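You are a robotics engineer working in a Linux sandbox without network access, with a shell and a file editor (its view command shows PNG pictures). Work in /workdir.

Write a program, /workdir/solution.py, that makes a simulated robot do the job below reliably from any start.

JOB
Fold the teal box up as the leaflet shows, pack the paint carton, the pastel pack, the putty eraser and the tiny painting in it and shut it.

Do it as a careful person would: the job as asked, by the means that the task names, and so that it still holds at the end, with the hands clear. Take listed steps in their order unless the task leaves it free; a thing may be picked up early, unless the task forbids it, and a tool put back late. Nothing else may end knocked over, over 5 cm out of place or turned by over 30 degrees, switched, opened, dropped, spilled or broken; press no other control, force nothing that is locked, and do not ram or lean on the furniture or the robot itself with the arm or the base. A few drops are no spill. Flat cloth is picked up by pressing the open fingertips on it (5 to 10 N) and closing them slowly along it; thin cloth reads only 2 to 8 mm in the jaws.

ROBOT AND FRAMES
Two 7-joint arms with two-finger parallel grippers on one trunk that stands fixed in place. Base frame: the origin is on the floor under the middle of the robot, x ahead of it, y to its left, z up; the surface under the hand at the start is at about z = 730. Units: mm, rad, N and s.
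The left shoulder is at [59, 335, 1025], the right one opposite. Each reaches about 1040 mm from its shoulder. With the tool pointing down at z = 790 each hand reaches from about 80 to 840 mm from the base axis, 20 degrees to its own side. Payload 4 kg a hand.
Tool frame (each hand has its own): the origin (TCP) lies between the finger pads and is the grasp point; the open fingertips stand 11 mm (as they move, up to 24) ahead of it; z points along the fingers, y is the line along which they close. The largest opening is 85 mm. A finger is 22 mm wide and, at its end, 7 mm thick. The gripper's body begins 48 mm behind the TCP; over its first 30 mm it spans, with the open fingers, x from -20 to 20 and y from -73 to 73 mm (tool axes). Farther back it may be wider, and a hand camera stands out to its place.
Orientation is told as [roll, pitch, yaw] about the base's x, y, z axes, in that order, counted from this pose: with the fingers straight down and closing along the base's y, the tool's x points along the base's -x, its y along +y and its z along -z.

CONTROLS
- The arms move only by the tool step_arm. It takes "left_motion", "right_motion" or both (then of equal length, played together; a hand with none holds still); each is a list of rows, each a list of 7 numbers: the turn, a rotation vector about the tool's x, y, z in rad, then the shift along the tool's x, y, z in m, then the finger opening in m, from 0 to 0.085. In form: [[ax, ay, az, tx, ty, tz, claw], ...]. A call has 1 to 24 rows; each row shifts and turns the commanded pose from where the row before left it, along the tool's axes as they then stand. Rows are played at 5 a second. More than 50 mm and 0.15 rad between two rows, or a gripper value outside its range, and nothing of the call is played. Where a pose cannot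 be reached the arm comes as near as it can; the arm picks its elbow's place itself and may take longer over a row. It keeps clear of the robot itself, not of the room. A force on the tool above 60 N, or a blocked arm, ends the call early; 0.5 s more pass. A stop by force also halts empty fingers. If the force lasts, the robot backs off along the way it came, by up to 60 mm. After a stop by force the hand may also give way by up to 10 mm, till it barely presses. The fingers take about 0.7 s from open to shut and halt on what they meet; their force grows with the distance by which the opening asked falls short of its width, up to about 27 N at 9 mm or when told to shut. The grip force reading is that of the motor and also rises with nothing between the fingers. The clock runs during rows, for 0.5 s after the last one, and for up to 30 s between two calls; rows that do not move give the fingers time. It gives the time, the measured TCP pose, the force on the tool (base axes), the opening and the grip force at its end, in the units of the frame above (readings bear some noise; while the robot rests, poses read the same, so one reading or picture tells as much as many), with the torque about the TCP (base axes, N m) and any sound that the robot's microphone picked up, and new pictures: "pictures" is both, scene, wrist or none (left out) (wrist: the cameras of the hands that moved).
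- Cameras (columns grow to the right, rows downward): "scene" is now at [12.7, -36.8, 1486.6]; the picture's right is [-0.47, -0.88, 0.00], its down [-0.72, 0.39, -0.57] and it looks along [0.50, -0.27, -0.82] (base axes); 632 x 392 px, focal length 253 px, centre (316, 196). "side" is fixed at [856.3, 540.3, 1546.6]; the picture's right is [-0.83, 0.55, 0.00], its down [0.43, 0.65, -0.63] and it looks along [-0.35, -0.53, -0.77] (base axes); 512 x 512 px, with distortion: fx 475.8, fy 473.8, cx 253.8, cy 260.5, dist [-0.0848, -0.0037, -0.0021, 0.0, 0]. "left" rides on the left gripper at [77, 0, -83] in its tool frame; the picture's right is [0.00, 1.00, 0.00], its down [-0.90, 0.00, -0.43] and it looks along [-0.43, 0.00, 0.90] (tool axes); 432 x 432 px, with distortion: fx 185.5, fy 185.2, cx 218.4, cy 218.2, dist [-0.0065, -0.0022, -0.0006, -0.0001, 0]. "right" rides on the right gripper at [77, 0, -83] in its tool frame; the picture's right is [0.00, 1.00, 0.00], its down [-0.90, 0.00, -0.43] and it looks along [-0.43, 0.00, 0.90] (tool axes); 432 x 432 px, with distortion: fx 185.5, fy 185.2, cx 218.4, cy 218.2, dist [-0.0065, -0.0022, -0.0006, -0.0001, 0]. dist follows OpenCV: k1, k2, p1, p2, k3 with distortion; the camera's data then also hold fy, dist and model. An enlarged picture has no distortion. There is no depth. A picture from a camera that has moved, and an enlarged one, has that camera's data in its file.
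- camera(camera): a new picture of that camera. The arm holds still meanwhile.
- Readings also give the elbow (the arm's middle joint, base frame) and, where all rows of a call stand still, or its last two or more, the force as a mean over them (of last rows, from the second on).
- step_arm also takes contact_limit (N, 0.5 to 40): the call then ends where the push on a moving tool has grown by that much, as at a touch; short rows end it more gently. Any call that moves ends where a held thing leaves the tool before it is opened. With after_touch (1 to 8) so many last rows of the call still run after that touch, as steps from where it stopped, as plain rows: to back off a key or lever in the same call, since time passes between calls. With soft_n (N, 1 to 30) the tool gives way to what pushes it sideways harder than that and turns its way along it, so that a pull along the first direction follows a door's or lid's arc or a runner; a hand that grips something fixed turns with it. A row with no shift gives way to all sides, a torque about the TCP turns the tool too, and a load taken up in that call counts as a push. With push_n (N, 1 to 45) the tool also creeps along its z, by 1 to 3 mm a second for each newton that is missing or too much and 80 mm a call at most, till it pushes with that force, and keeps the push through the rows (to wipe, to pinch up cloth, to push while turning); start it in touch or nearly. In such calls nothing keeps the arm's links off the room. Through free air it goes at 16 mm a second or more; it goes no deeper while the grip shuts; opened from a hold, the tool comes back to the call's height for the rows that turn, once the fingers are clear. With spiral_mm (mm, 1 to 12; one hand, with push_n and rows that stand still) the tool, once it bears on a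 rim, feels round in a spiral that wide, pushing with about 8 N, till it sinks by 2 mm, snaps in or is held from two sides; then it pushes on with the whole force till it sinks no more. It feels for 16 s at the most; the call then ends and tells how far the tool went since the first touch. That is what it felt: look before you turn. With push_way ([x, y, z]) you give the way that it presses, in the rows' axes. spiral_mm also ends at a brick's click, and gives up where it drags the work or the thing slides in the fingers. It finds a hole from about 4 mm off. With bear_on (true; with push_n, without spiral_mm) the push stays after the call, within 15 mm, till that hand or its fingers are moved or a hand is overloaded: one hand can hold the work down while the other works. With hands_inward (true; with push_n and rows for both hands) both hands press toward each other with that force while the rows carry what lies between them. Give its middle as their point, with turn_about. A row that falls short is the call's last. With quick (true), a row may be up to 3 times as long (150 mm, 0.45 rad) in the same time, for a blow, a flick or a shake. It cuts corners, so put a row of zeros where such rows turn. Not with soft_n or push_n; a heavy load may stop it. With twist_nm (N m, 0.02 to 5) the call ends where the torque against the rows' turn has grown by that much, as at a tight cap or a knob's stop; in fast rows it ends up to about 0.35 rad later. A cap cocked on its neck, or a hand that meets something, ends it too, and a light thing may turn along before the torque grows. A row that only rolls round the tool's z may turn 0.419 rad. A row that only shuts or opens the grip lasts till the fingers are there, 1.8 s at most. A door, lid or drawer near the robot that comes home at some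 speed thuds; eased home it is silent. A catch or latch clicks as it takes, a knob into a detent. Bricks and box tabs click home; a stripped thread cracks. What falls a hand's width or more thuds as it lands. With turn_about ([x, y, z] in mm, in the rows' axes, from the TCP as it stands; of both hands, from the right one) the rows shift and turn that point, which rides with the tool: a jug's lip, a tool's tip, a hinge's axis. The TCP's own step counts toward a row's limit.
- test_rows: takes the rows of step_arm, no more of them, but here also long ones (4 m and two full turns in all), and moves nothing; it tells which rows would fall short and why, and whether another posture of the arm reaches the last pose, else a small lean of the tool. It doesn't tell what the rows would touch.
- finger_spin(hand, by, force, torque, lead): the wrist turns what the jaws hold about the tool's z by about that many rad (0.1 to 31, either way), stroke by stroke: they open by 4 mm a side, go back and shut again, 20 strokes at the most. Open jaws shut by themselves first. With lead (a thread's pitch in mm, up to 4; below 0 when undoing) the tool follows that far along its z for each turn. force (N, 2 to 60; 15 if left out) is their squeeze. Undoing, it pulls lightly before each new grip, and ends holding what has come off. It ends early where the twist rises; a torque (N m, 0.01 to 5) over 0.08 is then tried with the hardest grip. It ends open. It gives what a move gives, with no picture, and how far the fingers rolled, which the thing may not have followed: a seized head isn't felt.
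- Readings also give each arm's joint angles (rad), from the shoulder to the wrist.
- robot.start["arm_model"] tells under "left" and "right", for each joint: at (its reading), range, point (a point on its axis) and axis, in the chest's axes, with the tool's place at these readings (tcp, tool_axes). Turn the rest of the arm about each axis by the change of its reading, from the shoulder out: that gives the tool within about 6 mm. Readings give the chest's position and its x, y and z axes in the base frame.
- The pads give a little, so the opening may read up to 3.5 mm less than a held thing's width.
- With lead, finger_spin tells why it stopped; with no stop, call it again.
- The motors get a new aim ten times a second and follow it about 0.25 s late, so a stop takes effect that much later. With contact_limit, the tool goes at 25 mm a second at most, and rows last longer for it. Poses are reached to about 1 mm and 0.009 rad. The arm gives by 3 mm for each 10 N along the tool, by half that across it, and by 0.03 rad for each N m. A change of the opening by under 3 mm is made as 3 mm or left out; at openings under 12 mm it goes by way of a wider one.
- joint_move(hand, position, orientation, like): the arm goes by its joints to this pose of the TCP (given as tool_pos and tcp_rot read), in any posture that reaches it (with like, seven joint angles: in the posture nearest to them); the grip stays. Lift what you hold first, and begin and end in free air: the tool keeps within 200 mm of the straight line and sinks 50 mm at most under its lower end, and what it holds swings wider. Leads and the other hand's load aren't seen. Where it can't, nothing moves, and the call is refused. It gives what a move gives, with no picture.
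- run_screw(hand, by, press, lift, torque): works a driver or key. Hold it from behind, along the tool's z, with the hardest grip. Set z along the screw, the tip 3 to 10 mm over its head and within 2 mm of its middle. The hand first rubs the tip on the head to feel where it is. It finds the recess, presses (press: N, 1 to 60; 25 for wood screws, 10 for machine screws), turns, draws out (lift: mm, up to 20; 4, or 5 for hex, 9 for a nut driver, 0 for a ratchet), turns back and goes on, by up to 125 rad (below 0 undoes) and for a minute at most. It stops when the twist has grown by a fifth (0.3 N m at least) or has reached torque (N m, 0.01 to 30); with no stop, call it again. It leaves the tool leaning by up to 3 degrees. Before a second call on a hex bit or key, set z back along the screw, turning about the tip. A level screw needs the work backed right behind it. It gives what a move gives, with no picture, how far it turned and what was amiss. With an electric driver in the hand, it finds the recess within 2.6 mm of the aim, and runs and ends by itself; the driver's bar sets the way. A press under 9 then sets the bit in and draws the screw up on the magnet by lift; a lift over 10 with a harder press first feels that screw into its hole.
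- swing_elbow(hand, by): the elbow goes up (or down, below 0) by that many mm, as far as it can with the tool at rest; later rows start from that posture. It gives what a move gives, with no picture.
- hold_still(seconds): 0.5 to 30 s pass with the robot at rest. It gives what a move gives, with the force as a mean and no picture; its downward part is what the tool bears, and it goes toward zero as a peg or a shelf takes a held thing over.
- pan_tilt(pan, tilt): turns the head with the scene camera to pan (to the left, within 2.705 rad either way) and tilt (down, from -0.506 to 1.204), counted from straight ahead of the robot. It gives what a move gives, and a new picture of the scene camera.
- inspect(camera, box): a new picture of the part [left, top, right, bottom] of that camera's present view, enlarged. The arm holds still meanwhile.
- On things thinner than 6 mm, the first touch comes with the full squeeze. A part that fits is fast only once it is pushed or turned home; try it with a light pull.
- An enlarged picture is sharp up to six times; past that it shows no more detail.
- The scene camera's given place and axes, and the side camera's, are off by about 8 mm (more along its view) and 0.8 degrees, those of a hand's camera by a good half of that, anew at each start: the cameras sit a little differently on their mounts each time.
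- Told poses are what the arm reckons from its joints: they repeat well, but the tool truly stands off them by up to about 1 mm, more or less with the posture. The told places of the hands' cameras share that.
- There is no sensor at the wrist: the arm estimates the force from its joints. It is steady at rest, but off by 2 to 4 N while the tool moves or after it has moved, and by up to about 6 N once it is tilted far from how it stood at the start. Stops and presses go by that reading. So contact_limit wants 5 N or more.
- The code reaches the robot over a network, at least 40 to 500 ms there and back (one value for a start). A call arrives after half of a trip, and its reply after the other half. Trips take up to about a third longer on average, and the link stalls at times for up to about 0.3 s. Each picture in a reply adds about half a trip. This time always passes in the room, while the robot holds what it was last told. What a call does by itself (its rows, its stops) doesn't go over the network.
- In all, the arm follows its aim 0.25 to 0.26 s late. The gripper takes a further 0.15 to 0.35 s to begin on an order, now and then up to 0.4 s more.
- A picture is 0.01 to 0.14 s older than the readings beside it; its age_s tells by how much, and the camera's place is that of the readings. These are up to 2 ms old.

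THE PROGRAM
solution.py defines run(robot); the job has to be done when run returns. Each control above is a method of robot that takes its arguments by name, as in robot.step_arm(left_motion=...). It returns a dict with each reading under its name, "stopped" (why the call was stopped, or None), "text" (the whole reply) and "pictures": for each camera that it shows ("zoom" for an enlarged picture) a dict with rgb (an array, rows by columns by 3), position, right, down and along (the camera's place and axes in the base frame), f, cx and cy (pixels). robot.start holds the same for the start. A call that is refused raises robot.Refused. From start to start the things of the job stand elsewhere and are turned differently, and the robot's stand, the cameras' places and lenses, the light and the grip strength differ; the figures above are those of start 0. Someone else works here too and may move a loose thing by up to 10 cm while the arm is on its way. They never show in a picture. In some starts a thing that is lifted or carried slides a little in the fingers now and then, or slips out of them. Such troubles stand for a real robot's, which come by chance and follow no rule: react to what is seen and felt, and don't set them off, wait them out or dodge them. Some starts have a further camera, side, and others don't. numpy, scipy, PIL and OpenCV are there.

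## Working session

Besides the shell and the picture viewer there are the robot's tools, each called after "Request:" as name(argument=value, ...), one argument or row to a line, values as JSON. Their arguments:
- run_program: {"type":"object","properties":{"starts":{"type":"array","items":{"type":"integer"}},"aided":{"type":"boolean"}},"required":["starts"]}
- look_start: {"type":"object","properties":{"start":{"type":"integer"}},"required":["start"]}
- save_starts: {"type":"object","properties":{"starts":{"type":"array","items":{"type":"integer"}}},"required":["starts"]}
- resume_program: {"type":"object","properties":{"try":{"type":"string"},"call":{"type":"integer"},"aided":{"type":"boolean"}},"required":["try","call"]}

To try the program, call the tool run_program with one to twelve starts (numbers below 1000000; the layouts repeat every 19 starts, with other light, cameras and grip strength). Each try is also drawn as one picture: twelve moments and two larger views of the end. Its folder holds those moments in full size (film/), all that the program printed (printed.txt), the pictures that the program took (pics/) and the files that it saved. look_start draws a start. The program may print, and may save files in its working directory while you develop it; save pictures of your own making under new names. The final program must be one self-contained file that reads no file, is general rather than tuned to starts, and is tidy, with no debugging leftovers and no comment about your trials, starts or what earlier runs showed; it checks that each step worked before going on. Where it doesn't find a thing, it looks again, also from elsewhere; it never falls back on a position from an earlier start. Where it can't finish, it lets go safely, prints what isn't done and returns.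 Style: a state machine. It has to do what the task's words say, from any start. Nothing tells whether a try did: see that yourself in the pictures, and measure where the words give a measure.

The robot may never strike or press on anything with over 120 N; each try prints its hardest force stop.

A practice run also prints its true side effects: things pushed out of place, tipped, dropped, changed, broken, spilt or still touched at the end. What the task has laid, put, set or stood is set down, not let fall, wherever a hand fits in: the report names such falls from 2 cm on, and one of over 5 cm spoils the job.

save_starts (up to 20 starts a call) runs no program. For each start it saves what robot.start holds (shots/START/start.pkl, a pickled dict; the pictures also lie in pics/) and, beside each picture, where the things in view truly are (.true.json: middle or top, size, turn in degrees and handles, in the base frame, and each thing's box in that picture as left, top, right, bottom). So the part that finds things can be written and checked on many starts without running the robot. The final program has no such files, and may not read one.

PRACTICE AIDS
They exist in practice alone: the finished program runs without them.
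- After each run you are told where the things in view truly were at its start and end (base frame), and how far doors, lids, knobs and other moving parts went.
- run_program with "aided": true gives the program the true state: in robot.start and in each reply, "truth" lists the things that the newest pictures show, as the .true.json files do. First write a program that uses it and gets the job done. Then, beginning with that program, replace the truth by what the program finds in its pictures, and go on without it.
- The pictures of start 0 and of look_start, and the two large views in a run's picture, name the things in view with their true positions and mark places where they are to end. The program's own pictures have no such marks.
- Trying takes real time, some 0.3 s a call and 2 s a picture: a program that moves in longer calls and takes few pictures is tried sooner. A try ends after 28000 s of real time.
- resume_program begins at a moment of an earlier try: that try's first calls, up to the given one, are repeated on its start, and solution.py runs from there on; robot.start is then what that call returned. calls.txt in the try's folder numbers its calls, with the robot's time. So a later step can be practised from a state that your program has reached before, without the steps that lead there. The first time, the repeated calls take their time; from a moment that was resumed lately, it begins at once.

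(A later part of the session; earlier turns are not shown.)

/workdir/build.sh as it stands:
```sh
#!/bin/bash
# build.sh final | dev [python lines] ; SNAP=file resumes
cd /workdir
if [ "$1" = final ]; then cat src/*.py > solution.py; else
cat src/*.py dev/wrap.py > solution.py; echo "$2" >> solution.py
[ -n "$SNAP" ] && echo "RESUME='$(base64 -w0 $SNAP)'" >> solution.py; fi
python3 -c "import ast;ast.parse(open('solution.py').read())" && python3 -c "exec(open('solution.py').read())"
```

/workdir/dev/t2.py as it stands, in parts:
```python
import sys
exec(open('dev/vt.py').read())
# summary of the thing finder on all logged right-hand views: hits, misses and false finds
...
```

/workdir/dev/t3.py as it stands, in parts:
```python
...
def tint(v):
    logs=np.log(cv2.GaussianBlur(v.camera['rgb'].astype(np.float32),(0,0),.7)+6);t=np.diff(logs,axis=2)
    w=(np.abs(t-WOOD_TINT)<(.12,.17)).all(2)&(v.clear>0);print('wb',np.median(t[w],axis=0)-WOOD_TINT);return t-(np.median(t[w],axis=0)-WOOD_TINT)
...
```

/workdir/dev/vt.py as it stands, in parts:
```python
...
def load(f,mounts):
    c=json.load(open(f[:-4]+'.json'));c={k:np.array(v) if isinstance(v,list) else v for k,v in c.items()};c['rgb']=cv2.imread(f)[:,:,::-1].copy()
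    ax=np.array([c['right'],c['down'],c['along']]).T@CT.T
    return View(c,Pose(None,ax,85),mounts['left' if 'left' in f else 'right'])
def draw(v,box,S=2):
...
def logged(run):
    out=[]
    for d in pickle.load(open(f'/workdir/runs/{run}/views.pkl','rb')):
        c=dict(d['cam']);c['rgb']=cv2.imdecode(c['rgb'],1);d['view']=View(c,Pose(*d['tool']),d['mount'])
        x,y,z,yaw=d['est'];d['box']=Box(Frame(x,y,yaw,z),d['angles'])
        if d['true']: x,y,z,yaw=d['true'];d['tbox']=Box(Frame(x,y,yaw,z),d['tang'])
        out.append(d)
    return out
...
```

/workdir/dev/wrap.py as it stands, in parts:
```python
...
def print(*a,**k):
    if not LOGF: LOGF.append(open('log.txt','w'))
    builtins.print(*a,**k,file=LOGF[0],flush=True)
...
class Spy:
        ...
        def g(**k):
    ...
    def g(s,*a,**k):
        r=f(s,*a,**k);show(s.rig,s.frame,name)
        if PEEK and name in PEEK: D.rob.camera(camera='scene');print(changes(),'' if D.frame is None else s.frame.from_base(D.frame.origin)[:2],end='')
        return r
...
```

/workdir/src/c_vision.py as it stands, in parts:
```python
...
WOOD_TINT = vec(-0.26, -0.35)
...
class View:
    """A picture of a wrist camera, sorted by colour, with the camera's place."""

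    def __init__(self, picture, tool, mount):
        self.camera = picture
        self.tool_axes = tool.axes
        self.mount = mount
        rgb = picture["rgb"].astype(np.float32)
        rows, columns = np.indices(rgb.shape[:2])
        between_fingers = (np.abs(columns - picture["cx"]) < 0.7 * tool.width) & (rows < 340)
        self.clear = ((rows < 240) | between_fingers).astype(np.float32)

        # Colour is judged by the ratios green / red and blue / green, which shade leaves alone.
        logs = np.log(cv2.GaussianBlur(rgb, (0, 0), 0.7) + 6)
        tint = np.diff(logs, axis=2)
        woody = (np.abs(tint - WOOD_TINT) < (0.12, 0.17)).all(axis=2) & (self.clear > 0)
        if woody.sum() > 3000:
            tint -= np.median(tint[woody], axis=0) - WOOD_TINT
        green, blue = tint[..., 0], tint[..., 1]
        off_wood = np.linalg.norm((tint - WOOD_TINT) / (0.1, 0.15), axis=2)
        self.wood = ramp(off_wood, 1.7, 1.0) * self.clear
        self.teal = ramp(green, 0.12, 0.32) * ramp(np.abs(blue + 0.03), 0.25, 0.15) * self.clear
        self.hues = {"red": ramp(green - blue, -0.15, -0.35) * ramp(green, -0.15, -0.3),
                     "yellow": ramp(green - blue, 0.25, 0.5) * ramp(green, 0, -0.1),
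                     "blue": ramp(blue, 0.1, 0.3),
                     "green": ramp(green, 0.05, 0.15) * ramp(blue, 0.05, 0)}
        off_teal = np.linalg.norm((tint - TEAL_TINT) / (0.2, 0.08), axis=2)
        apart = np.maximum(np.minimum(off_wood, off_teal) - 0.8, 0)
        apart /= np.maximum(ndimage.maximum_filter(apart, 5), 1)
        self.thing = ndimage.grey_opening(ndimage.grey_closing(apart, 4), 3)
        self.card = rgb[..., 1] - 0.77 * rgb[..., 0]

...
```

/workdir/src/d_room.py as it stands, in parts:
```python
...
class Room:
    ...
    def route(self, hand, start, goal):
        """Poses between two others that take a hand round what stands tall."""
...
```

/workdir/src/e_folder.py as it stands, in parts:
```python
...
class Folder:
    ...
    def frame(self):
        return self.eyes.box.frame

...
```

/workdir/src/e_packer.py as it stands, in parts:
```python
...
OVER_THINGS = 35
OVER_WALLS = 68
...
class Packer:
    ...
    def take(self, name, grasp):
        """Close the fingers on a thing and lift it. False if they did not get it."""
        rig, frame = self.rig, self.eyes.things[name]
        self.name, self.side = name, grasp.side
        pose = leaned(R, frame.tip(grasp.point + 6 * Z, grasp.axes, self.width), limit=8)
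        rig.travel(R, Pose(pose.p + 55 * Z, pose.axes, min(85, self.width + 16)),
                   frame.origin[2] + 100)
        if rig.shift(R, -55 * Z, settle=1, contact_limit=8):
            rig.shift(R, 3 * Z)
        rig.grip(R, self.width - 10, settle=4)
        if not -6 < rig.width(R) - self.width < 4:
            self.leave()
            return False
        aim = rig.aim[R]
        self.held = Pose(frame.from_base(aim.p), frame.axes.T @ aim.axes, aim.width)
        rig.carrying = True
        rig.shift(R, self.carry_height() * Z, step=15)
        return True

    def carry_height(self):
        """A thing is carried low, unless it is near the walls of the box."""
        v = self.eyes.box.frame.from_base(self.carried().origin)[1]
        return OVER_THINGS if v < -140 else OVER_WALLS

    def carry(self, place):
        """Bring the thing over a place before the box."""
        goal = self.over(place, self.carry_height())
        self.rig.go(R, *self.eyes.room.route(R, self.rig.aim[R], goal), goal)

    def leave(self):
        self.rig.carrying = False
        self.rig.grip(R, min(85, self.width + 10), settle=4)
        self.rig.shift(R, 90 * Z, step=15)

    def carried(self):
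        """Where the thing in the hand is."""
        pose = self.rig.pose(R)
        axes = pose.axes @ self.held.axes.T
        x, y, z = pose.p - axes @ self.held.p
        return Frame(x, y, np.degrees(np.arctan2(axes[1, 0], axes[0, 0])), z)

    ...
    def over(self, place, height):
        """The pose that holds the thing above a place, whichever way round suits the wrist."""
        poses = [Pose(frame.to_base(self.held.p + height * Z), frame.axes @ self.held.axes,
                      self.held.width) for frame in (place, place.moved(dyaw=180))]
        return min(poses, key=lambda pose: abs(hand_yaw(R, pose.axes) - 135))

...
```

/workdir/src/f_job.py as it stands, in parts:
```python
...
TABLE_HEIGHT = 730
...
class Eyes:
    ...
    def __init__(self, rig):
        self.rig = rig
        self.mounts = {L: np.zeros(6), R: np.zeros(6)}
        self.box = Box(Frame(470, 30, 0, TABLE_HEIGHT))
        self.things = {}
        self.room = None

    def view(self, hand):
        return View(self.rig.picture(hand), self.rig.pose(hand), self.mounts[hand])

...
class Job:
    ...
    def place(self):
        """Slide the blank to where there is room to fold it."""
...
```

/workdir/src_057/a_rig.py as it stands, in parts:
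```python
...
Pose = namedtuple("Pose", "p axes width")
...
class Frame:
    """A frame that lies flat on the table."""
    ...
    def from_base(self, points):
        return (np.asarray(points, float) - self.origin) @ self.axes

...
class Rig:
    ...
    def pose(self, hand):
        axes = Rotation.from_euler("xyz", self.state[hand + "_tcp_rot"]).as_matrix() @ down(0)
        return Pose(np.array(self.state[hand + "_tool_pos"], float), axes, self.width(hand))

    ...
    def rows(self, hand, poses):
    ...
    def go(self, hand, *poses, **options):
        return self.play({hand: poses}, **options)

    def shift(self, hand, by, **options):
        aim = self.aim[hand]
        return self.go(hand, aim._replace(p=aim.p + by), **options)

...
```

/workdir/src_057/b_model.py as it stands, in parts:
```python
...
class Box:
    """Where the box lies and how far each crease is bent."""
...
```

```bash
cd /workdir; cat > dev/sub.py <<'EOF'
def sub(p,*pairs):
    s=open(p).read()
    for a,b in pairs:
        assert s.count(a)==1,(p,a,s.count(a))
        s=s.replace(a,b)
    open(p,'w').write(s)
EOF
python3 - <<'EOF'
exec(open('dev/sub.py').read())
s=open('src/e_packer.py').read()
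a=s.index('        rig.shift(R, self.carry_height()');b=s.index('    def leave(')
s=s[:a]+'''        return True

    def carry(self, place):
        """Bring the thing over a place before the box: low, unless it has walls to clear."""
        _, v, z = self.eyes.box.frame.from_base(self.carried().origin)
        height = OVER_THINGS if v < -140 else OVER_WALLS
        self.rig.shift(R, (height - z) * Z, step=15)
        goal = self.over(place, height)
        self.rig.go(R, *self.eyes.room.route(R, self.rig.aim[R], goal), goal)

'''+s[b:]
s=s.replace('"""Close the fingers on a thing and lift it. False','"""Close the fingers on a thing. False')
open('src/e_packer.py','w').write(s)
EOF
sed -n 66,96p dev/dry.py | cut -c1-220
```

```text
        s.c[hand]=(np.array(position),Rotation.from_euler('xyz',orientation).as_matrix()@down(0));s.q[hand],e,s.P[hand]=ik(hand,like,*s.c[hand],100)
        if e>2: s.bad['joint_move']=e
        return s.state()
def measure(s,v,name,lo,hi):
    a=s.box.angles;x=a[name]
    if 'ear' in name: x=-10 if hi<=0 else 86
    elif 'side' in name: x=(34 if x<20 else 86) if lo==0 else (84 if x<80 else 77)
    elif 'wing' in name: x=34 if x<20 else 93
    elif name=='front wall': x=40 if hi<70 else 89
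    elif name=='inner wall': x=40
    elif name=='flap': x=45
    elif name=='back wall': x=42
    elif name=='lid': x=x
    s.assume({name:x})
Eyes.view=lambda s,h:None;Eyes.track=lambda s,*a,**k:True;Eyes.measure=measure;Eyes.in_slot=lambda s,*a:True;Packer.check_grip=lambda s:None
if hasattr(Folder,'pinched'): Folder.pinched=lambda s:True
def pick(s):
    n=s.waiting()[0];s.eyes.things[n]=Frame(500,-300,20,730);t=THINGS[n];g=Grasp(t.grip_side,np.zeros(3),down(90-90*t.grip_side+180*t.grip_side))
    s.packer.take(n,g);return 'put'
Job.pick=pick
def dry(x,y,yaw):
    r=Fake();j=Job(r);j.eyes.box=Box(Frame(x,y,yaw,730));state='sides'
    while state!='done': state=j.step(state)
    return r
def line(a):
    r=dry(*a);return f'{a} el{r.elbow:.0f} '+'; '.join(f'{k} {v:.0f}' for k,v in r.bad.items())
if __name__=='__main__':
    from multiprocessing import Pool
    with Pool(2) as p:
        for l in p.imap(line,eval(sys.argv[1])): print(l[:int(sys.argv[2]) if len(sys.argv)>2 else 400],flush=True)
```

```bash
cd /workdir; sed -i "s/Eyes.in_slot=lambda s,\*a:True/Eyes.off_slot=lambda s,*a:0/; s/state='sides'$/state='sides';j.eyes.room=Room.__new__(Room);j.eyes.room.from_tall=np.full(CELLS.shape[:2],99.)/" dev/dry.py; python3 dev/dry.py "[(480,120,0),(400,50,0)]" && ./build.sh dev
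```

```text
(480, 120, 0) el-224 
(400, 50, 0) el-247 
```

Request:
run_program(
  starts=[46,47,48,51,52],
  aided=true,
)

```text
start 46: the program ran to its end; ended at 1131 s after 473 calls; force stops 0; side effects: none; picture: runs/060_start46/film.png
truly, at the start (base frame, mm): teal box middle [472.0, -52.0, 731.0], turned -9.0 degrees; paint carton middle [472.0, -381.0, 740.0], turned -160.0 degrees; teal box inside top [472.0, -51.0, 733.0], turned -9.0 degrees; pastel pack middle [706.0, -351.0, 739.0], turned 19.0 degrees; putty eraser middle [568.0, -301.0, 738.0], turned 84.0 degrees; tiny painting middle [685.0, -261.0, 738.0], turned 23.0 degrees; teal box back wall middle [489.0, 52.0, 731.0], turned to -0.0 degrees (shut 90.0, open 0.0); teal box left back ear middle [365.0, 72.0, 731.0], turned to 0.0 degrees (shut 90.0, open 0.0); teal box lid middle [505.0, 151.0, 731.0], turned to 0.0 degrees (shut 90.0, open 0.0); teal box left lid wing middle [391.0, 173.0, 731.0], turned to 0.0 degrees (shut 90.0, open 0.0); teal box left side middle [348.0, -32.0, 731.0], turned to 0.0 degrees (shut 90.0, open 0.0); teal box right back ear middle [612.0, 31.0, 731.0], turned to 0.0 degrees (shut 90.0, open 0.0); teal box right lid wing middle [619.0, 136.0, 731.0], turned to 0.0 degrees (shut 90.0, open 0.0); teal box right side middle [596.0, -73.0, 731.0], turned to 0.0 degrees (shut 90.0, open 0.0); teal box lid flap middle [520.0, 246.0, 731.0], turned to 0.0 degrees (shut 90.0, open 0.0); teal box front wall middle [455.0, -157.0, 731.0], turned to -0.0 degrees (shut 90.0, open 0.0)
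truly, at the end (base frame, mm): teal box middle [454.0, 64.0, 731.0], turned -1.0 degrees; paint carton middle [401.0, 65.0, 743.0], turned 88.0 degrees; teal box inside top [454.0, 65.0, 733.0], turned -1.0 degrees; pastel pack middle [457.0, 42.0, 742.0], turned -91.0 degrees; putty eraser middle [460.0, 105.0, 741.0], turned -1.0 degrees; tiny painting middle [517.0, 64.0, 741.0], turned 88.0 degrees; teal box wall top middle [452.0, -15.0, 780.0], turned to 85.1 degrees (shut 90.0, open 0.0); teal box front wall middle [452.0, -18.0, 756.0], turned to 89.4 degrees (shut 90.0, open 0.0); teal box inner wall middle [452.0, -11.0, 757.0], turned to 94.1 degrees (shut 90.0, open 0.0); teal box lid flap middle [452.0, -6.0, 758.0], turned to 86.2 degrees (shut 90.0, open 0.0); teal box right front ear middle [524.0, -16.0, 756.0], turned to 89.6 degrees (shut 90.0, open 0.0); teal box left front ear middle [379.0, -13.0, 756.0], turned to 89.6 degrees (shut 90.0, open 0.0); teal box lid middle [454.0, 71.0, 778.0], turned to 93.3 degrees (shut 90.0, open 0.0); teal box right lid wing middle [550.0, 66.0, 760.0], turned to 92.5 degrees (shut 90.0, open 0.0); teal box right side middle [555.0, 61.0, 756.0], turned to 89.3 degrees (shut 90.0, open 0.0); teal box left lid wing middle [357.0, 70.0, 760.0], turned to 92.2 degrees (shut 90.0, open 0.0)
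truly, parts that move: teal box back wall turns from 90 (shut) to 0 (open) degrees: -0 at the start, -1.1 to 90.5 on the way, 87.4 at the end; teal box left back ear turns from 90 (shut) to 0 (open) degrees: 0 at the start, -27.9 to 147.5 on the way, 89.4 at the end; teal box lid turns from 90 (shut) to 0 (open) degrees: 0 at the start, -0.5 to 93.3 on the way, 93.3 at the end; teal box left lid wing turns from 90 (shut) to 0 (open) degrees: 0 at the start, 0 to 156.2 on the way, 92.2 at the end; teal box left side turns from 90 (shut) to 0 (open) degrees: 0 at the start, 0 to 146.5 on the way, 89.3 at the end; teal box right back ear turns from 90 (shut) to 0 (open) degrees: 0 at the start, -17.9 to 146.6 on the way, 89.4 at the end; teal box right lid wing turns from 90 (shut) to 0 (open) degrees: 0 at the start, 0 to 155.7 on the way, 92.5 at the end; teal box right side turns from 90 (shut) to 0 (open) degrees: 0 at the start, 0 to 142.5 on the way, 89.3 at the end
END done #473 t1131 BW=87 LBE=89 LID=93 LWg=93 LS=89 RBE=89 RWg=92 RS=89 FL=86 FW=89 IW=94 WT=85 RFE=90 LFE=90 | survey1 place2 sides5 front_ears4 front_wall4 back_ears3 wings5 flap2 back_wall2 pack6 pick6 put5 shut1 | stops 1

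start 47: the program ran to its end; ended at 1109 s after 461 calls; force stops 0; side effects: none; picture: runs/060_start47/film.png
truly, at the start (base frame, mm): teal box middle [457.0, 27.0, 731.0], turned 13.0 degrees; paint carton middle [376.0, -256.0, 740.0], turned -92.0 degrees; teal box inside top [457.0, 28.0, 733.0], turned 13.0 degrees; pastel pack middle [467.0, -280.0, 739.0], turned 160.0 degrees; putty eraser middle [623.0, -182.0, 738.0], turned -119.0 degrees; tiny painting middle [544.0, -397.0, 738.0], turned -23.0 degrees; teal box left side middle [335.0, -3.0, 731.0], turned to 0.0 degrees (shut 90.0, open 0.0); teal box left back ear middle [311.0, 100.0, 731.0], turned to 0.0 degrees (shut 90.0, open 0.0); teal box left front ear middle [360.0, -107.0, 731.0], turned to -0.0 degrees (shut 90.0, open 0.0); teal box back wall middle [433.0, 130.0, 731.0], turned to -0.0 degrees (shut 90.0, open 0.0); teal box front wall middle [482.0, -76.0, 731.0], turned to -0.0 degrees (shut 90.0, open 0.0); teal box wall top middle [488.0, -103.0, 731.0], turned to -0.0 degrees (shut 90.0, open 0.0); teal box inner wall middle [494.0, -129.0, 731.0], turned to -0.0 degrees (shut 90.0, open 0.0); teal box left lid wing middle [296.0, 203.0, 731.0], turned to 0.0 degrees (shut 90.0, open 0.0); teal box right side middle [579.0, 56.0, 731.0], turned to 0.0 degrees (shut 90.0, open 0.0); teal box lid middle [409.0, 227.0, 731.0], turned to -0.0 degrees (shut 90.0, open 0.0)
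truly, at the end (base frame, mm): teal box middle [448.0, 57.0, 731.0], turned -2.0 degrees; paint carton middle [392.0, 58.0, 743.0], turned -93.0 degrees; teal box inside top [448.0, 58.0, 733.0], turned -2.0 degrees; pastel pack middle [449.0, 35.0, 742.0], turned 89.0 degrees; putty eraser middle [450.0, 98.0, 741.0], turned -1.0 degrees; teal box wall top middle [445.0, -22.0, 780.0], turned to 86.2 degrees (shut 90.0, open 0.0); teal box front wall middle [445.0, -25.0, 756.0], turned to 89.4 degrees (shut 90.0, open 0.0); teal box inner wall middle [445.0, -18.0, 756.0], turned to 92.9 degrees (shut 90.0, open 0.0); teal box lid flap middle [446.0, -14.0, 758.0], turned to 86.2 degrees (shut 90.0, open 0.0); teal box right front ear middle [518.0, -24.0, 756.0], turned to 89.6 degrees (shut 90.0, open 0.0); teal box left front ear middle [373.0, -20.0, 756.0], turned to 89.6 degrees (shut 90.0, open 0.0); teal box lid middle [448.0, 64.0, 778.0], turned to 93.4 degrees (shut 90.0, open 0.0); teal box right lid wing middle [544.0, 58.0, 760.0], turned to 93.1 degrees (shut 90.0, open 0.0); teal box right side middle [549.0, 54.0, 756.0], turned to 89.3 degrees (shut 90.0, open 0.0); teal box left lid wing middle [352.0, 64.0, 760.0], turned to 92.7 degrees (shut 90.0, open 0.0); teal box left side middle [346.0, 60.0, 756.0], turned to 89.3 degrees (shut 90.0, open 0.0)
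truly, parts that move: teal box left side turns from 90 (shut) to 0 (open) degrees: 0 at the start, 0 to 146.5 on the way, 89.3 at the end; teal box left back ear turns from 90 (shut) to 0 (open) degrees: 0 at the start, -27.9 to 147.3 on the way, 89.4 at the end; teal box left front ear turns from 90 (shut) to 0 (open) degrees: -0 at the start, -27.9 to 146.1 on the way, 89.6 at the end; teal box back wall turns from 90 (shut) to 0 (open) degrees: -0 at the start, -0.8 to 90.6 on the way, 87.4 at the end; teal box front wall turns from 90 (shut) to 0 (open) degrees: -0 at the start, -0.2 to 90.6 on the way, 89.4 at the end; teal box wall top turns from 90 (shut) to 0 (open) degrees: -0 at the start, -0 to 89.6 on the way, 86.2 at the end; teal box inner wall turns from 90 (shut) to 0 (open) degrees: -0 at the start, -0 to 127.1 on the way, 92.9 at the end; teal box left lid wing turns from 90 (shut) to 0 (open) degrees: 0 at the start, 0 to 156.1 on the way, 92.7 at the end
END done #461 t1109 LS=89 LBE=89 LFE=90 BW=87 FW=89 WT=86 IW=93 LWg=93 RS=89 LID=93 FL=86 RWg=93 RBE=89 RFE=90 | survey1 place2 sides5 front_ears4 front_wall4 back_ears3 wings5 flap2 back_wall2 pack5 pick4 put4 shut1 | stops 0

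start 48: the program ran to its end; ended at 1275 s after 512 calls; force stops 0; side effects: none; picture: runs/060_start48/film.png
truly, at the start (base frame, mm): teal box middle [485.0, -21.0, 731.0], turned 4.0 degrees; paint carton middle [447.0, -363.0, 740.0], turned 146.0 degrees; teal box inside top [485.0, -19.0, 733.0], turned 4.0 degrees; pastel pack middle [601.0, -255.0, 739.0], turned 96.0 degrees; putty eraser middle [328.0, -189.0, 738.0], turned -65.0 degrees; tiny painting middle [424.0, -265.0, 738.0], turned 17.0 degrees; teal box back wall middle [478.0, 85.0, 731.0], turned to -0.0 degrees (shut 90.0, open 0.0); teal box left back ear middle [353.0, 76.0, 731.0], turned to 0.0 degrees (shut 90.0, open 0.0); teal box left side middle [360.0, -29.0, 731.0], turned to 0.0 degrees (shut 90.0, open 0.0); teal box lid middle [472.0, 185.0, 731.0], turned to 0.0 degrees (shut 90.0, open 0.0); teal box right back ear middle [603.0, 93.0, 731.0], turned to 0.0 degrees (shut 90.0, open 0.0); teal box left lid wing middle [356.0, 181.0, 731.0], turned to 0.0 degrees (shut 90.0, open 0.0); teal box right side middle [611.0, -12.0, 731.0], turned to 0.0 degrees (shut 90.0, open 0.0); teal box front wall middle [492.0, -126.0, 731.0], turned to -0.0 degrees (shut 90.0, open 0.0); teal box right lid wing middle [587.0, 196.0, 731.0], turned to 0.0 degrees (shut 90.0, open 0.0); teal box left front ear middle [367.0, -136.0, 731.0], turned to -0.0 degrees (shut 90.0, open 0.0)
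truly, at the end (base frame, mm): teal box middle [461.0, 58.0, 731.0], turned -1.0 degrees; paint carton middle [408.0, 59.0, 743.0], turned 89.0 degrees; teal box inside top [461.0, 60.0, 733.0], turned -1.0 degrees; pastel pack middle [465.0, 37.0, 742.0], turned 89.0 degrees; putty eraser middle [466.0, 99.0, 741.0], turned 179.0 degrees; tiny painting middle [522.0, 57.0, 741.0], turned 89.0 degrees; teal box wall top middle [459.0, -20.0, 780.0], turned to 86.4 degrees (shut 90.0, open 0.0); teal box front wall middle [459.0, -24.0, 756.0], turned to 89.4 degrees (shut 90.0, open 0.0); teal box inner wall middle [459.0, -17.0, 756.0], turned to 93.0 degrees (shut 90.0, open 0.0); teal box lid flap middle [459.0, -12.0, 758.0], turned to 86.1 degrees (shut 90.0, open 0.0); teal box right front ear middle [531.0, -22.0, 756.0], turned to 89.6 degrees (shut 90.0, open 0.0); teal box left front ear middle [386.0, -18.0, 756.0], turned to 89.6 degrees (shut 90.0, open 0.0); teal box lid middle [461.0, 65.0, 778.0], turned to 93.4 degrees (shut 90.0, open 0.0); teal box right lid wing middle [557.0, 60.0, 760.0], turned to 92.8 degrees (shut 90.0, open 0.0); teal box right side middle [563.0, 56.0, 756.0], turned to 89.3 degrees (shut 90.0, open 0.0); teal box left lid wing middle [365.0, 65.0, 760.0], turned to 93.2 degrees (shut 90.0, open 0.0)
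truly, parts that move: teal box back wall turns from 90 (shut) to 0 (open) degrees: -0 at the start, -1.2 to 90.5 on the way, 87.4 at the end; teal box left back ear turns from 90 (shut) to 0 (open) degrees: 0 at the start, -27.9 to 147 on the way, 89.4 at the end; teal box left side turns from 90 (shut) to 0 (open) degrees: 0 at the start, 0 to 146.5 on the way, 89.3 at the end; teal box lid turns from 90 (shut) to 0 (open) degrees: 0 at the start, -0.4 to 93.4 on the way, 93.4 at the end; teal box right back ear turns from 90 (shut) to 0 (open) degrees: 0 at the start, -19.2 to 147.1 on the way, 89.4 at the end; teal box left lid wing turns from 90 (shut) to 0 (open) degrees: 0 at the start, 0 to 156.7 on the way, 93.2 at the end; teal box right side turns from 90 (shut) to 0 (open) degrees: 0 at the start, 0 to 142.9 on the way, 89.3 at the end; teal box front wall turns from 90 (shut) to 0 (open) degrees: -0 at the start, -0.2 to 90.6 on the way, 89.4 at the end
END done #512 t1275 BW=87 LBE=89 LS=89 LID=93 RBE=89 LWg=94 RS=89 FW=89 RWg=93 LFE=90 FL=86 IW=93 WT=86 RFE=90 | survey1 place2 sides5 front_ears4 front_wall4 back_ears3 wings5 flap2 back_wall2 pack9 pick9 put8 shut1 | stops 3

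start 51: the program ran to its end; ended at 945 s after 443 calls; force stops 0; side effects: none; picture: runs/060_start51/film.png
truly, at the start (base frame, mm): teal box middle [458.0, -63.0, 731.0], turned -29.0 degrees; paint carton middle [364.0, -449.0, 740.0], turned 101.0 degrees; teal box inside top [459.0, -62.0, 733.0], turned -29.0 degrees; pastel pack middle [460.0, -322.0, 739.0], turned 39.0 degrees; putty eraser middle [719.0, -386.0, 738.0], turned -30.0 degrees; tiny painting middle [569.0, -321.0, 738.0], turned 41.0 degrees; teal box left side middle [348.0, -3.0, 731.0], turned to 0.0 degrees (shut 90.0, open 0.0); teal box left front ear middle [296.0, -97.0, 731.0], turned to -0.0 degrees (shut 90.0, open 0.0); teal box front wall middle [407.0, -156.0, 731.0], turned to -0.0 degrees (shut 90.0, open 0.0); teal box wall top middle [394.0, -180.0, 731.0], turned to -0.0 degrees (shut 90.0, open 0.0); teal box left back ear middle [398.0, 89.0, 731.0], turned to 0.0 degrees (shut 90.0, open 0.0); teal box back wall middle [509.0, 30.0, 731.0], turned to -0.0 degrees (shut 90.0, open 0.0); teal box inner wall middle [381.0, -204.0, 731.0], turned to -0.0 degrees (shut 90.0, open 0.0); teal box right front ear middle [517.0, -218.0, 731.0], turned to -0.0 degrees (shut 90.0, open 0.0); teal box right side middle [568.0, -123.0, 731.0], turned to 0.0 degrees (shut 90.0, open 0.0); teal box left lid wing middle [457.0, 176.0, 731.0], turned to 0.0 degrees (shut 90.0, open 0.0)
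truly, at the end (base frame, mm): teal box middle [450.0, 56.0, 731.0], turned -2.0 degrees; paint carton middle [364.0, -449.0, 740.0], turned 101.0 degrees; teal box inside top [450.0, 57.0, 733.0], turned -2.0 degrees; pastel pack middle [460.0, -322.0, 739.0], turned 39.0 degrees; putty eraser middle [719.0, -386.0, 738.0], turned -30.0 degrees; tiny painting middle [569.0, -321.0, 738.0], turned 41.0 degrees; teal box lid flap middle [456.0, 259.0, 906.0], turned to 46.2 degrees (shut 90.0, open 0.0); teal box lid middle [455.0, 218.0, 825.0], turned to 14.7 degrees (shut 90.0, open 0.0); teal box left lid wing middle [359.0, 208.0, 838.0], turned to 94.0 degrees (shut 90.0, open 0.0); teal box right lid wing middle [551.0, 203.0, 838.0], turned to 93.4 degrees (shut 90.0, open 0.0); teal box right front ear middle [521.0, -25.0, 756.0], turned to 89.6 degrees (shut 90.0, open 0.0); teal box wall top middle [448.0, -23.0, 780.0], turned to 88.4 degrees (shut 90.0, open 0.0); teal box front wall middle [448.0, -26.0, 756.0], turned to 89.4 degrees (shut 90.0, open 0.0); teal box inner wall middle [448.0, -19.0, 756.0], turned to 90.8 degrees (shut 90.0, open 0.0); teal box left front ear middle [376.0, -21.0, 756.0], turned to 89.6 degrees (shut 90.0, open 0.0); box leaflet middle [853.0, -59.0, 863.0], turned -84.0 degrees
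truly, parts that move: teal box left side turns from 90 (shut) to 0 (open) degrees: 0 at the start, 0 to 146.5 on the way, 89.1 at the end; teal box left front ear turns from 90 (shut) to 0 (open) degrees: -0 at the start, -27.9 to 146.6 on the way, 89.6 at the end; teal box front wall turns from 90 (shut) to 0 (open) degrees: -0 at the start, -0.3 to 90.6 on the way, 89.4 at the end; teal box wall top turns from 90 (shut) to 0 (open) degrees: -0 at the start, -0 to 89.8 on the way, 88.4 at the end; teal box left back ear turns from 90 (shut) to 0 (open) degrees: 0 at the start, -27.9 to 146.4 on the way, 87.4 at the end; teal box back wall turns from 90 (shut) to 0 (open) degrees: -0 at the start, -1.1 to 83.1 on the way, 39.8 at the end; teal box inner wall turns from 90 (shut) to 0 (open) degrees: -0 at the start, -0 to 122.6 on the way, 90.8 at the end; teal box right front ear turns from 90 (shut) to 0 (open) degrees: -0 at the start, -19.4 to 142 on the way, 89.6 at the end
END search #443 t945 LS=89 LFE=90 FW=89 WT=88 LBE=87 BW=40 IW=91 RFE=90 RS=89 LWg=94 FL=46 LID=15 RBE=87 RWg=93 | survey1 place2 sides5 front_ears3 front_wall4 back_ears3 wings6 flap2 back_wall2 pack1 pick6 search9 | stops 0  GIVEUP the step 'search' keeps failing

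start 52: the program ran to its end; ended at 1196 s after 462 calls; force stops 0; side effects: none; picture: runs/060_start52/film.png
truly, at the start (base frame, mm): teal box middle [454.0, 86.0, 731.0], turned -21.0 degrees; paint carton middle [468.0, -303.0, 740.0], turned -108.0 degrees; teal box inside top [455.0, 87.0, 733.0], turned -21.0 degrees; pastel pack middle [509.0, -165.0, 739.0], turned 20.0 degrees; putty eraser middle [665.0, -168.0, 738.0], turned 1.0 degrees; tiny painting middle [615.0, -251.0, 738.0], turned -157.0 degrees; teal box right side middle [572.0, 41.0, 731.0], turned to 0.0 degrees (shut 90.0, open 0.0); teal box right back ear middle [609.0, 139.0, 731.0], turned to 0.0 degrees (shut 90.0, open 0.0); teal box back wall middle [492.0, 185.0, 731.0], turned to -0.0 degrees (shut 90.0, open 0.0); teal box right front ear middle [533.0, -59.0, 731.0], turned to -0.0 degrees (shut 90.0, open 0.0); teal box front wall middle [416.0, -13.0, 731.0], turned to -0.0 degrees (shut 90.0, open 0.0); teal box right lid wing middle [637.0, 240.0, 731.0], turned to 0.0 degrees (shut 90.0, open 0.0); teal box wall top middle [407.0, -39.0, 731.0], turned to -0.0 degrees (shut 90.0, open 0.0); teal box lid middle [528.0, 279.0, 731.0], turned to 0.0 degrees (shut 90.0, open 0.0); teal box left side middle [337.0, 131.0, 731.0], turned to 0.0 degrees (shut 90.0, open 0.0); teal box inner wall middle [397.0, -64.0, 731.0], turned to -0.0 degrees (shut 90.0, open 0.0)
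truly, at the end (base frame, mm): teal box middle [461.0, 93.0, 731.0], turned -1.0 degrees; paint carton middle [408.0, 95.0, 743.0], turned -91.0 degrees; teal box inside top [461.0, 94.0, 733.0], turned -1.0 degrees; pastel pack middle [465.0, 72.0, 742.0], turned -91.0 degrees; putty eraser middle [466.0, 135.0, 741.0], turned -1.0 degrees; tiny painting middle [525.0, 95.0, 741.0], turned -91.0 degrees; teal box wall top middle [459.0, 14.0, 780.0], turned to 85.9 degrees (shut 90.0, open 0.0); teal box front wall middle [459.0, 11.0, 756.0], turned to 89.4 degrees (shut 90.0, open 0.0); teal box inner wall middle [459.0, 18.0, 756.0], turned to 93.3 degrees (shut 90.0, open 0.0); teal box lid flap middle [460.0, 23.0, 757.0], turned to 86.0 degrees (shut 90.0, open 0.0); teal box right front ear middle [532.0, 13.0, 756.0], turned to 89.6 degrees (shut 90.0, open 0.0); teal box left front ear middle [387.0, 16.0, 756.0], turned to 89.6 degrees (shut 90.0, open 0.0); teal box lid middle [461.0, 100.0, 778.0], turned to 93.6 degrees (shut 90.0, open 0.0); teal box right lid wing middle [557.0, 95.0, 760.0], turned to 93.2 degrees (shut 90.0, open 0.0); teal box right side middle [563.0, 91.0, 756.0], turned to 89.3 degrees (shut 90.0, open 0.0); teal box left lid wing middle [365.0, 99.0, 760.0], turned to 93.5 degrees (shut 90.0, open 0.0)
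truly, parts that move: teal box right side turns from 90 (shut) to 0 (open) degrees: 0 at the start, 0 to 142.3 on the way, 89.3 at the end; teal box right back ear turns from 90 (shut) to 0 (open) degrees: 0 at the start, -17.4 to 147.2 on the way, 89.4 at the end; teal box back wall turns from 90 (shut) to 0 (open) degrees: -0 at the start, -1.1 to 90.5 on the way, 87.5 at the end; teal box right front ear turns from 90 (shut) to 0 (open) degrees: -0 at the start, -17.5 to 143 on the way, 89.6 at the end; teal box front wall turns from 90 (shut) to 0 (open) degrees: -0 at the start, -0.1 to 90.6 on the way, 89.4 at the end; teal box right lid wing turns from 90 (shut) to 0 (open) degrees: 0 at the start, 0 to 156.5 on the way, 93.2 at the end; teal box wall top turns from 90 (shut) to 0 (open) degrees: -0 at the start, -0 to 89.6 on the way, 85.9 at the end; teal box lid turns from 90 (shut) to 0 (open) degrees: 0 at the start, -0.5 to 93.6 on the way, 93.6 at the end
END done #462 t1196 RS=89 RBE=89 BW=88 RFE=90 FW=89 RWg=93 WT=86 LID=94 LS=89 IW=93 FL=86 LWg=94 LBE=89 LFE=90 | survey1 place2 sides5 front_ears3 front_wall4 back_ears3 wings5 flap2 back_wall2 pack7 pick6 put6 shut1 | stops 2
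```

```bash
cd /workdir; sed -n '/== pack/,$p' runs/060_start51/log.txt | cut -c1-200 | head -20; for r in 46 48 52; do echo "--- $r"; sed -n '/== pack/,/== shut/p' runs/060_start$r/log.txt | grep -v '^$' | grep -v '^== pack' | sed 's/sh .* |  *|//; s/sh .*| BW/BW/' | cut -c1-230 | grep -B1 -A2 STOP | head -14; done
```

```text
== pack #361 t830
  #363 sh 0.58 mv [-0.3  0.2] err [ 0.4 -0.1] -0.6 |  | BW 44/83? LID 6/15
== pick #363 t832
== search #363 t832 <paint  q0.26 e[-226.4   29.4] -60>
== pick #371 t841 <paint  q0.17 MISS>
== search #373 t845 <paint  q0.19 MISS>
== search #381 t856 <paint  q0.28 e[-215.2   46. ] -54>
== pick #389 t868 <paint  q0.16 MISS>
== search #391 t871 <paint  q0.28 e[-226.9   27. ] -60>
== pick #399 t883 <paint  q0.14 MISS>
== search #401 t886 <paint  q0.18 MISS>
== search #409 t897 <paint  q0.27 e[-213.5   44.7] -55>
== pick #417 t908 <paint  q0.15 MISS>
== search #419 t911 <paint  q0.16 MISS>
== search #427 t923 <paint  q0.22 e[-222.3   32.8] -58>
== pick #435 t934 <paint  q0.16 MISS>
== search #437 t938
GIVEUP the step 'search' keeps failing

END search #443 t945 LS=89 LFE=90 FW=89 WT=88 LBE=87 BW=40 IW=91 RFE=90 RS=89 LWg=94 FL=46 LID=15 RBE=87 RWg=93
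--- 46
== put #399 t969
   STOP 401 stopped in row 9 (right hand): the held thing left the tool; the commanded pose is now the measured one
  #403  BW 41/40? LID 6/13 [paint  q0.90 off[0.4 2.5] e[-0.5 -2.1] -0] [pastel q0.88 off[-0.   0.5] e[-0.5 -0.7] -1]
== pick #403 t976 <putty  q0.87 e[ 0.1 -0.7] -0>
--- 48
== put #385 t986
   STOP 387 stopped in row 9 (right hand): the held thing left the tool; the commanded pose is now the measured one
  #389  BW 45/40? LID 6/16 [paint  q0.78 off[2.5 2. ] e[-1.3 -0.9] 0]
== pick #389 t994 <pastel q0.89 e[1.5 1. ] 0>
--
== put #412 t1043
   STOP 414 stopped in row 17 (right hand): the held thing left the tool; the commanded pose is now the measured one
  #416  BW 44/40? LID 7/16 [paint  q0.79 off[2.  2.5] e[-0.7 -1.4] 1] [pastel q0.79 off[ 0.  -0.5] e[1.3 1.2] 2]
== pick #416 t1053 <putty  q0.76 e[-1.5  0.1] 0>
--
== put #437 t1102
   STOP 439 stopped in row 17 (right hand): the held thing left the tool; the commanded pose is now the measured one
  #441  BW 44/40? LID 8/16 [paint  q0.79 off[2.5 2.5] e[-1.3 -1.5] -0] [pastel q0.68 off[-4.5 -0.1] e[5.6 0.7] 1] [putty  q0.54 off[-0.5  1.5] e[ 0.8 -1.4] -0]
== pick #441 t1111 <tiny p q0.80 e[ 0.1 -0.5] 0>
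--- 52
== put #380 t1000
   STOP 381 stopped in row 4 (right hand): the held thing left the tool; the commanded pose is now the measured one
  #383 FAIL 
  #385  BW 46/40? LID 6/16 [paint  q0.85 off[-0.6  3. ] e[ 0.4 -1.6] -0] [pastel q0.82 off[-2. -0.] e[ 1.1 -0. ] -0]
--
== put #390 t1022
   STOP 391 stopped in row 4 (right hand): the held thing left the tool; the commanded pose is now the measured one
  #393 FAIL 
  #395  BW 44/40? LID 8/16 [paint  q0.89 off[-0.1  3. ] e[ 0.2 -1.5] -0] [pastel q0.82 off[-1.5  0.5] e[ 0.9 -0.5] 0]
```

```bash
cd /workdir; cat > dev/t10.py <<'EOF'
import sys
exec(open('dev/vt.py').read())
# t10.py run call... : views with thing mask and hues
ds={d['call']:d for d in logged(sys.argv[1])};rows=[]
for c in sys.argv[2:]:
    v=ds[int(c)]['view'];g=lambda x:np.repeat((x*255).astype(np.uint8)[...,None],3,2)
    hu=(np.dstack([v.hues['blue'],np.maximum(v.hues['yellow'],v.hues['green']*.4),np.maximum(v.hues['red'],v.hues['yellow'])])*255).astype(np.uint8)
    rows.append(np.hstack([v.camera['rgb'][:,:,::-1],g(v.thing),hu]))
cv2.imwrite('pics/t10.png',np.vstack(rows))
EOF
python3 -c "
import pickle
print([(d['call'],d['state']) for d in pickle.load(open('runs/060_start51/views.pkl','rb')) if d['state'] in ('pick','search')][:8])"
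```

```text
[(365, 'search'), (367, 'search'), (369, 'search'), (371, 'search'), (373, 'pick'), (375, 'search'), (377, 'search'), (379, 'search')]
```

```bash
cd /workdir; python3 dev/t10.py 060_start51 369 371
```

```text
(no output)
```

View /workdir/pics/t10.png

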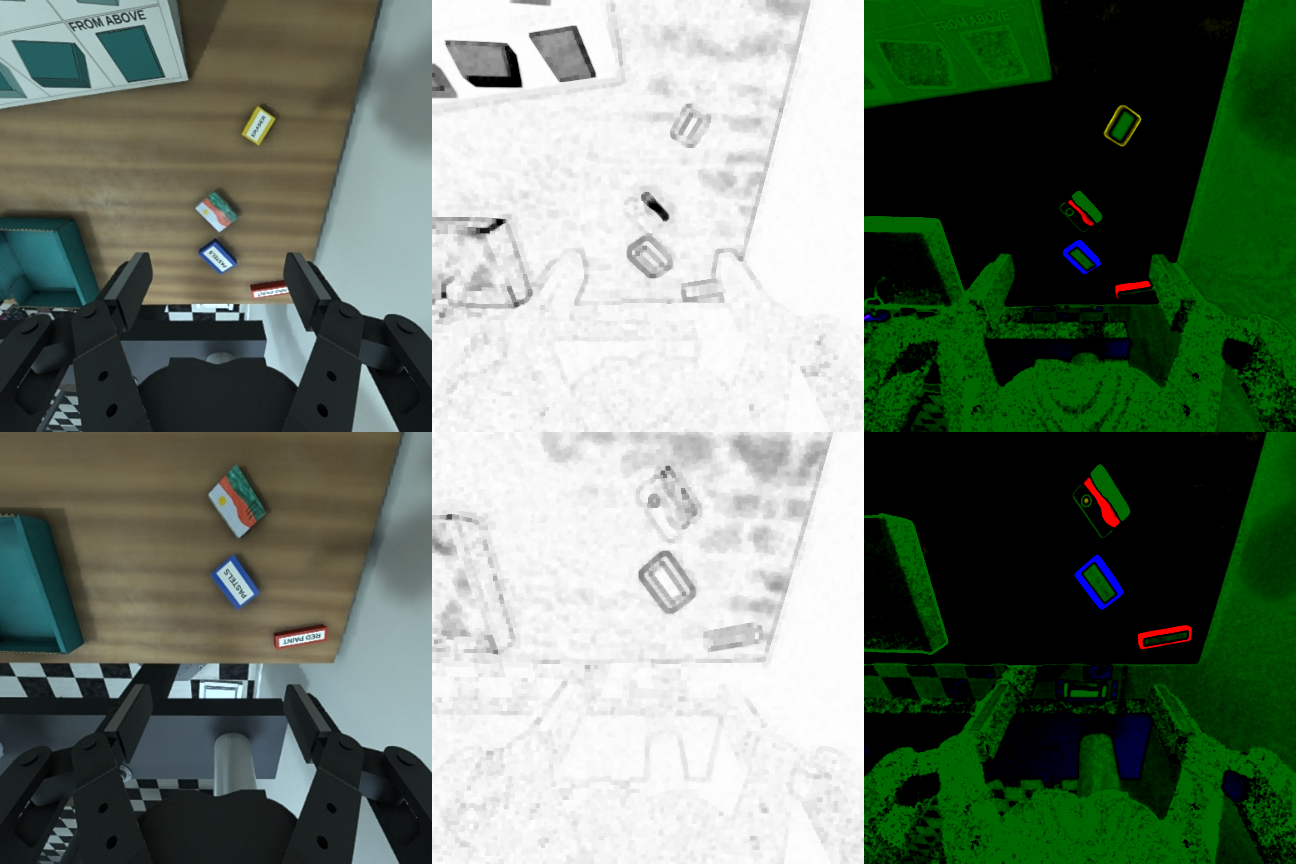

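```bash
cd /workdir; cat > dev/t11.py <<'EOF'
exec(open('dev/vt.py').read())
# wood and teal tint per run and hand, at points known to be bare table / blank
def tint_of(rgb): return np.diff(np.log(cv2.GaussianBlur(rgb.astype(np.float32),(0,0),.7)+6),axis=2)
seen=set()
for f in sorted(glob.glob('runs/0[56]*/views.pkl'))[::-1]:
    run=f.split('/')[1]
    if run[4:] in seen: continue
    ds=pickle.load(open(f,'rb'))
    if not ds or ds[0]['state']!='survey': continue
    seen.add(run[4:]);out=[]
    for hand in (L,R):
        T=[]
        for d in ds:
            if d['hand']!=hand: continue
            t=tint_of(cv2.imdecode(d['cam']['rgb'],1))[:240:2,::2].reshape(-1,2)
            t=t[(t[:,0]<0.1)&(t.sum(1)<-0.3)&(t[:,1]>-0.8)]
            if len(t)>3000: T.append(np.median(t,0))
        T=np.array(T);out.append(f'{hand[0]} {np.median(T,0)} g {T[:,0].min():.2f}..{T[:,0].max():.2f} b {T[:,1].min():.2f}..{T[:,1].max():.2f}')
    print(run,*out,sep=' | ')
EOF
python3 dev/t11.py
```

```text
060_start52 | l [-0.27 -0.33] g -0.29..-0.26 b -0.37..-0.32 | r [-0.25 -0.32] g -0.25..-0.23 b -0.33..-0.28
060_start51 | l [-0.22 -0.36] g -0.25..-0.21 b -0.40..-0.35 | r [-0.09 -0.29] g -0.09..-0.08 b -0.31..-0.28
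060_start48 | l [-0.25 -0.33] g -0.29..-0.25 b -0.38..-0.31 | r [-0.22 -0.33] g -0.22..-0.20 b -0.34..-0.29
060_start47 | l [-0.23 -0.38] g -0.26..-0.22 b -0.43..-0.37 | r [-0.31 -0.44] g -0.32..-0.29 b -0.46..-0.41
060_start46 | l [-0.23 -0.33] g -0.26..-0.23 b -0.38..-0.32 | r [-0.25 -0.34] g -0.25..-0.23 b -0.36..-0.29
058_start50 | l [-0.17 -0.31] g -0.20..-0.16 b -0.36..-0.29 | r [-0.23 -0.35] g -0.23..-0.21 b -0.37..-0.31
058_start45 | l [-0.17 -0.32] g -0.20..-0.16 b -0.37..-0.30 | r [-0.26 -0.37] g -0.27..-0.24 b -0.39..-0.33
058_start44 | l [-0.24 -0.32] g -0.26..-0.24 b -0.35..-0.31 | r [-0.14 -0.28] g -0.15..-0.14 b -0.29..-0.26
058_start43 | l [-0.24 -0.35] g -0.28..-0.24 b -0.41..-0.34 | r [-0.28 -0.38] g -0.29..-0.27 b -0.39..-0.37
058_start42 | l [-0.22 -0.35] g -0.24..-0.22 b -0.39..-0.33 | r [-0.28 -0.39] g -0.29..-0.25 b -0.40..-0.32
054_start39 | l [-0.23 -0.35] g -0.26..-0.23 b -0.40..-0.34 | r [-0.27 -0.39] g -0.27..-0.26 b -0.40..-0.38
051_start49 | l [-0.19 -0.28] g -0.21..-0.18 b -0.33..-0.27 | r [-0.22 -0.31] g -0.22..-0.20 b -0.32..-0.28
051_start41 | l [-0.21 -0.31] g -0.23..-0.20 b -0.36..-0.30 | r [-0.22 -0.32] g -0.23..-0.20 b -0.33..-0.28
051_start40 | l [-0.26 -0.36] g -0.28..-0.25 b -0.40..-0.35 | r [-0.3  -0.38] g -0.31..-0.29 b -0.40..-0.35
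```

```bash
cd /workdir; python3 - <<'EOF'
exec(open('dev/sub.py').read())
sub('src/c_vision.py',
('''        woody = (np.abs(tint - WOOD_TINT) < (0.12, 0.17)).all(axis=2) & (self.clear > 0)
        if woody.sum() > 3000:
            tint -= np.median(tint[woody], axis=0) - WOOD_TINT
''','''        woody = ((np.abs(tint - WOOD_TINT) < 0.35).all(axis=2) & (tint.sum(axis=2) < -0.27)
                 & (self.clear > 0))
        if woody.sum() > 3000:
            cast[:] = np.median(tint[woody], axis=0) - WOOD_TINT
        tint -= cast
'''),
('''    """A picture of a wrist camera, sorted by colour, with the camera's place."""

    def __init__(self, picture, tool, mount):
''','''    """A picture of a wrist camera, sorted by colour, with the camera's place.

    The camera's colour cast is read anew off the table wherever enough of it shows.
    """

    def __init__(self, picture, tool, mount, cast):
'''))
sub('src/f_job.py',
('''        self.box = Box(Frame(470, 30, 0, TABLE_HEIGHT))
''','''        self.casts = {L: np.zeros(2), R: np.zeros(2)}
        self.box = Box(Frame(470, 30, 0, TABLE_HEIGHT))
'''),
("self.rig.pose(hand), self.mounts[hand])","self.rig.pose(hand), self.mounts[hand],\n                    self.casts[hand])"))
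sub('dev/vt.py',("Pose(*d['tool']),d['mount'])","Pose(*d['tool']),d['mount'],np.zeros(2))"),("else 'right'])","else 'right'],np.zeros(2))"))
EOF
python3 dev/t2.py 060_start51 060_start52 060_start47 058_start44 | cut -c1-250; sed -n '/== put #380/,/== put #40/p' runs/060_start52/log.txt | cut -c1-200 | head -16; grep -A4 '== wings' runs/060_start51/log.txt | grep -v '^$' | cut -c1-200 | head -22
```

```text
paint  near 3 found 3 q pct [0.82 0.82 0.84] err [1.12 1.49 1.58]
paint  far 39 found 39 q pct [0.7  0.78 0.84] err [2.69 4.54 7.38]
pastel near 4 found 4 q pct [0.86 0.87 0.89] err [1.25 3.62 4.53]
pastel far 51 found 51 q pct [0.55 0.74 0.84] err [ 2.69  6.36 10.69]
putty  near 9 found 9 q pct [0.73 0.74 0.83] err [2.   2.3  2.55]
putty  far 27 found 27 q pct [0.57 0.64 0.8 ] err [2.12 3.48 8.75]
tiny p near 12 found 12 q pct [0.82 0.84 0.88] err [1.12 3.99 4.03]
tiny p far 34 found 34 q pct [0.66 0.8  0.86] err [1.93 4.07 7.16]
false max {'paint ': np.float64(0.47), 'pastel': 0, 'putty ': np.float64(0.03), 'tiny p': np.float64(0.41)}
weak near []
== put #380 t1000
   STOP 381 stopped in row 4 (right hand): the held thing left the tool; the commanded pose is now the measured one

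== pack #381 t1001
  #383 FAIL sh 0.50 mv [0. 0.] err [1.5 0.1] 0.2 |  |
  #385 sh 0.68 mv [-0.2  1.1] err [1.2 1.2] 0.1 |  | BW 46/40? LID 6/16 [paint  q0.85 off[-0.6  3. ] e[ 0.4 -1.6] -0] [pastel q0.82 off[-2. -0.] e[ 1.1 -0. ] -0]
== pick #385 t1009 <tiny p q0.91 e[ 3.1 -0.3] 1> <putty  q0.74 e[2.1 0.8] 2>
== put #390 t1022
   STOP 391 stopped in row 4 (right hand): the held thing left the tool; the commanded pose is now the measured one

== pack #391 t1024
  #393 FAIL sh 0.50 mv [0. 0.] err [1.2 1.2] 0.1 |  |
  #395 sh 0.66 mv [ 0.1 -0.2] err [1.3 1. ] 0.2 |  | BW 44/40? LID 8/16 [paint  q0.89 off[-0.1  3. ] e[ 0.2 -1.5] -0] [pastel q0.82 off[-1.5  0.5] e[ 0.9 -0.5] 0]
== pick #395 t1031 <tiny p q0.89 e[ 3.1 -0.3] 0> <putty  q0.73 e[2.5 0.1] 1>
== put #400 t1045 (check_grip z73.5 w44.9 g18) [putty  q0.49 off[1.  0.5] e[-0.9 -0.4] 1] (leave z9.0 w44.9 g18)
== wings #227 t545
  #233 sh 0.89 mv [-3.3 -2.3] err [-1.2  0.7] -0.0 |  |
  #237 sh 0.97 mv [0.4 0.5] err [-1.   0.9] -0.1 |  |
   lift (4.2,0.0 F-1,-1) (-0.9,0.1 F3,1) (-1.6,1.5 F9,-0) (-2.2,2.9 F11,-0) (-3.2,4.3 F16,-1) (-4.4,4.3 F16,-1) (-5.1,4.5 F16,-0) (-6.6,4.7 F17,-1) (-32.9,38.0 F8,8)
  #250 sh 0.92 mv [-2.9  0.8] err [-0.7  1. ] -0.0 | RWg=35 | RWg 26/35
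== wings #250 t585
  #259 sh 0.97 mv [-0.1  0.2] err [-0.7  1.2] -0.0 | RWg=94 | RWg 92/94
== wings #259 t617
  #266 sh 0.90 mv [-0.6 -1.6] err [-1.3  0.7] 0.1 |  |
  #270 sh 0.90 mv [-1.3 -0. ] err [-3.1  0.5] -0.4 |  |
   lift (5.6,0.7 F0,-1) (-0.9,0.1 F6,4) (-1.0,0.3 F11,2) (-1.6,0.5 F15,1) (-3.3,0.9 F17,-1) (-4.6,1.2 F16,-0) (-5.5,1.4 F17,-2) (-6.7,0.8 F18,-2) (-39.6,33.9 F-0,-2)
  #283 sh 0.91 mv [3.4 0.7] err [-3.3  0.4] -0.6 | LWg=2 | LWg 2/2
== wings #283 t658
   lift (4.8,0.2 F1,-1) (-1.2,0.0 F4,2) (-1.4,0.2 F8,2) (-1.4,0.3 F14,3) (-1.7,0.3 F18,2) (-2.8,0.8 F18,1) (-3.1,1.8 F19,2) (-3.6,2.4 F20,-0) (-34.6,32.8 F4,0)
  #296 sh 0.89 mv [0.7 0.3] err [-3.4  0.7] -0.6 | LWg=38 | LWg 38/38
== wings #296 t679
  #305 sh 0.83 mv [ 0.1 -0. ] err [-3.3  0.6] -0.5 | LWg=94 | LWg 94/94
== wings #305 t708
== flap #305 t708
  #312 sh 0.85 mv [-3.7 -4.9] err [-1.3  1.2] -0.1 |  |
  #316 sh 0.77 mv [-0.5  0.5] err [-2.1  0.6] -0.4 |  |
   lift (4.3,0.3 F-2,1) (-1.4,0.0 F1,2) (-2.1,-0.1 F6,1) (-2.8,0.1 F12,-0) (-3.2,0.1 F15,-0) (-3.3,0.1 F16,1) (-39.7,39.0 F4,17)
```

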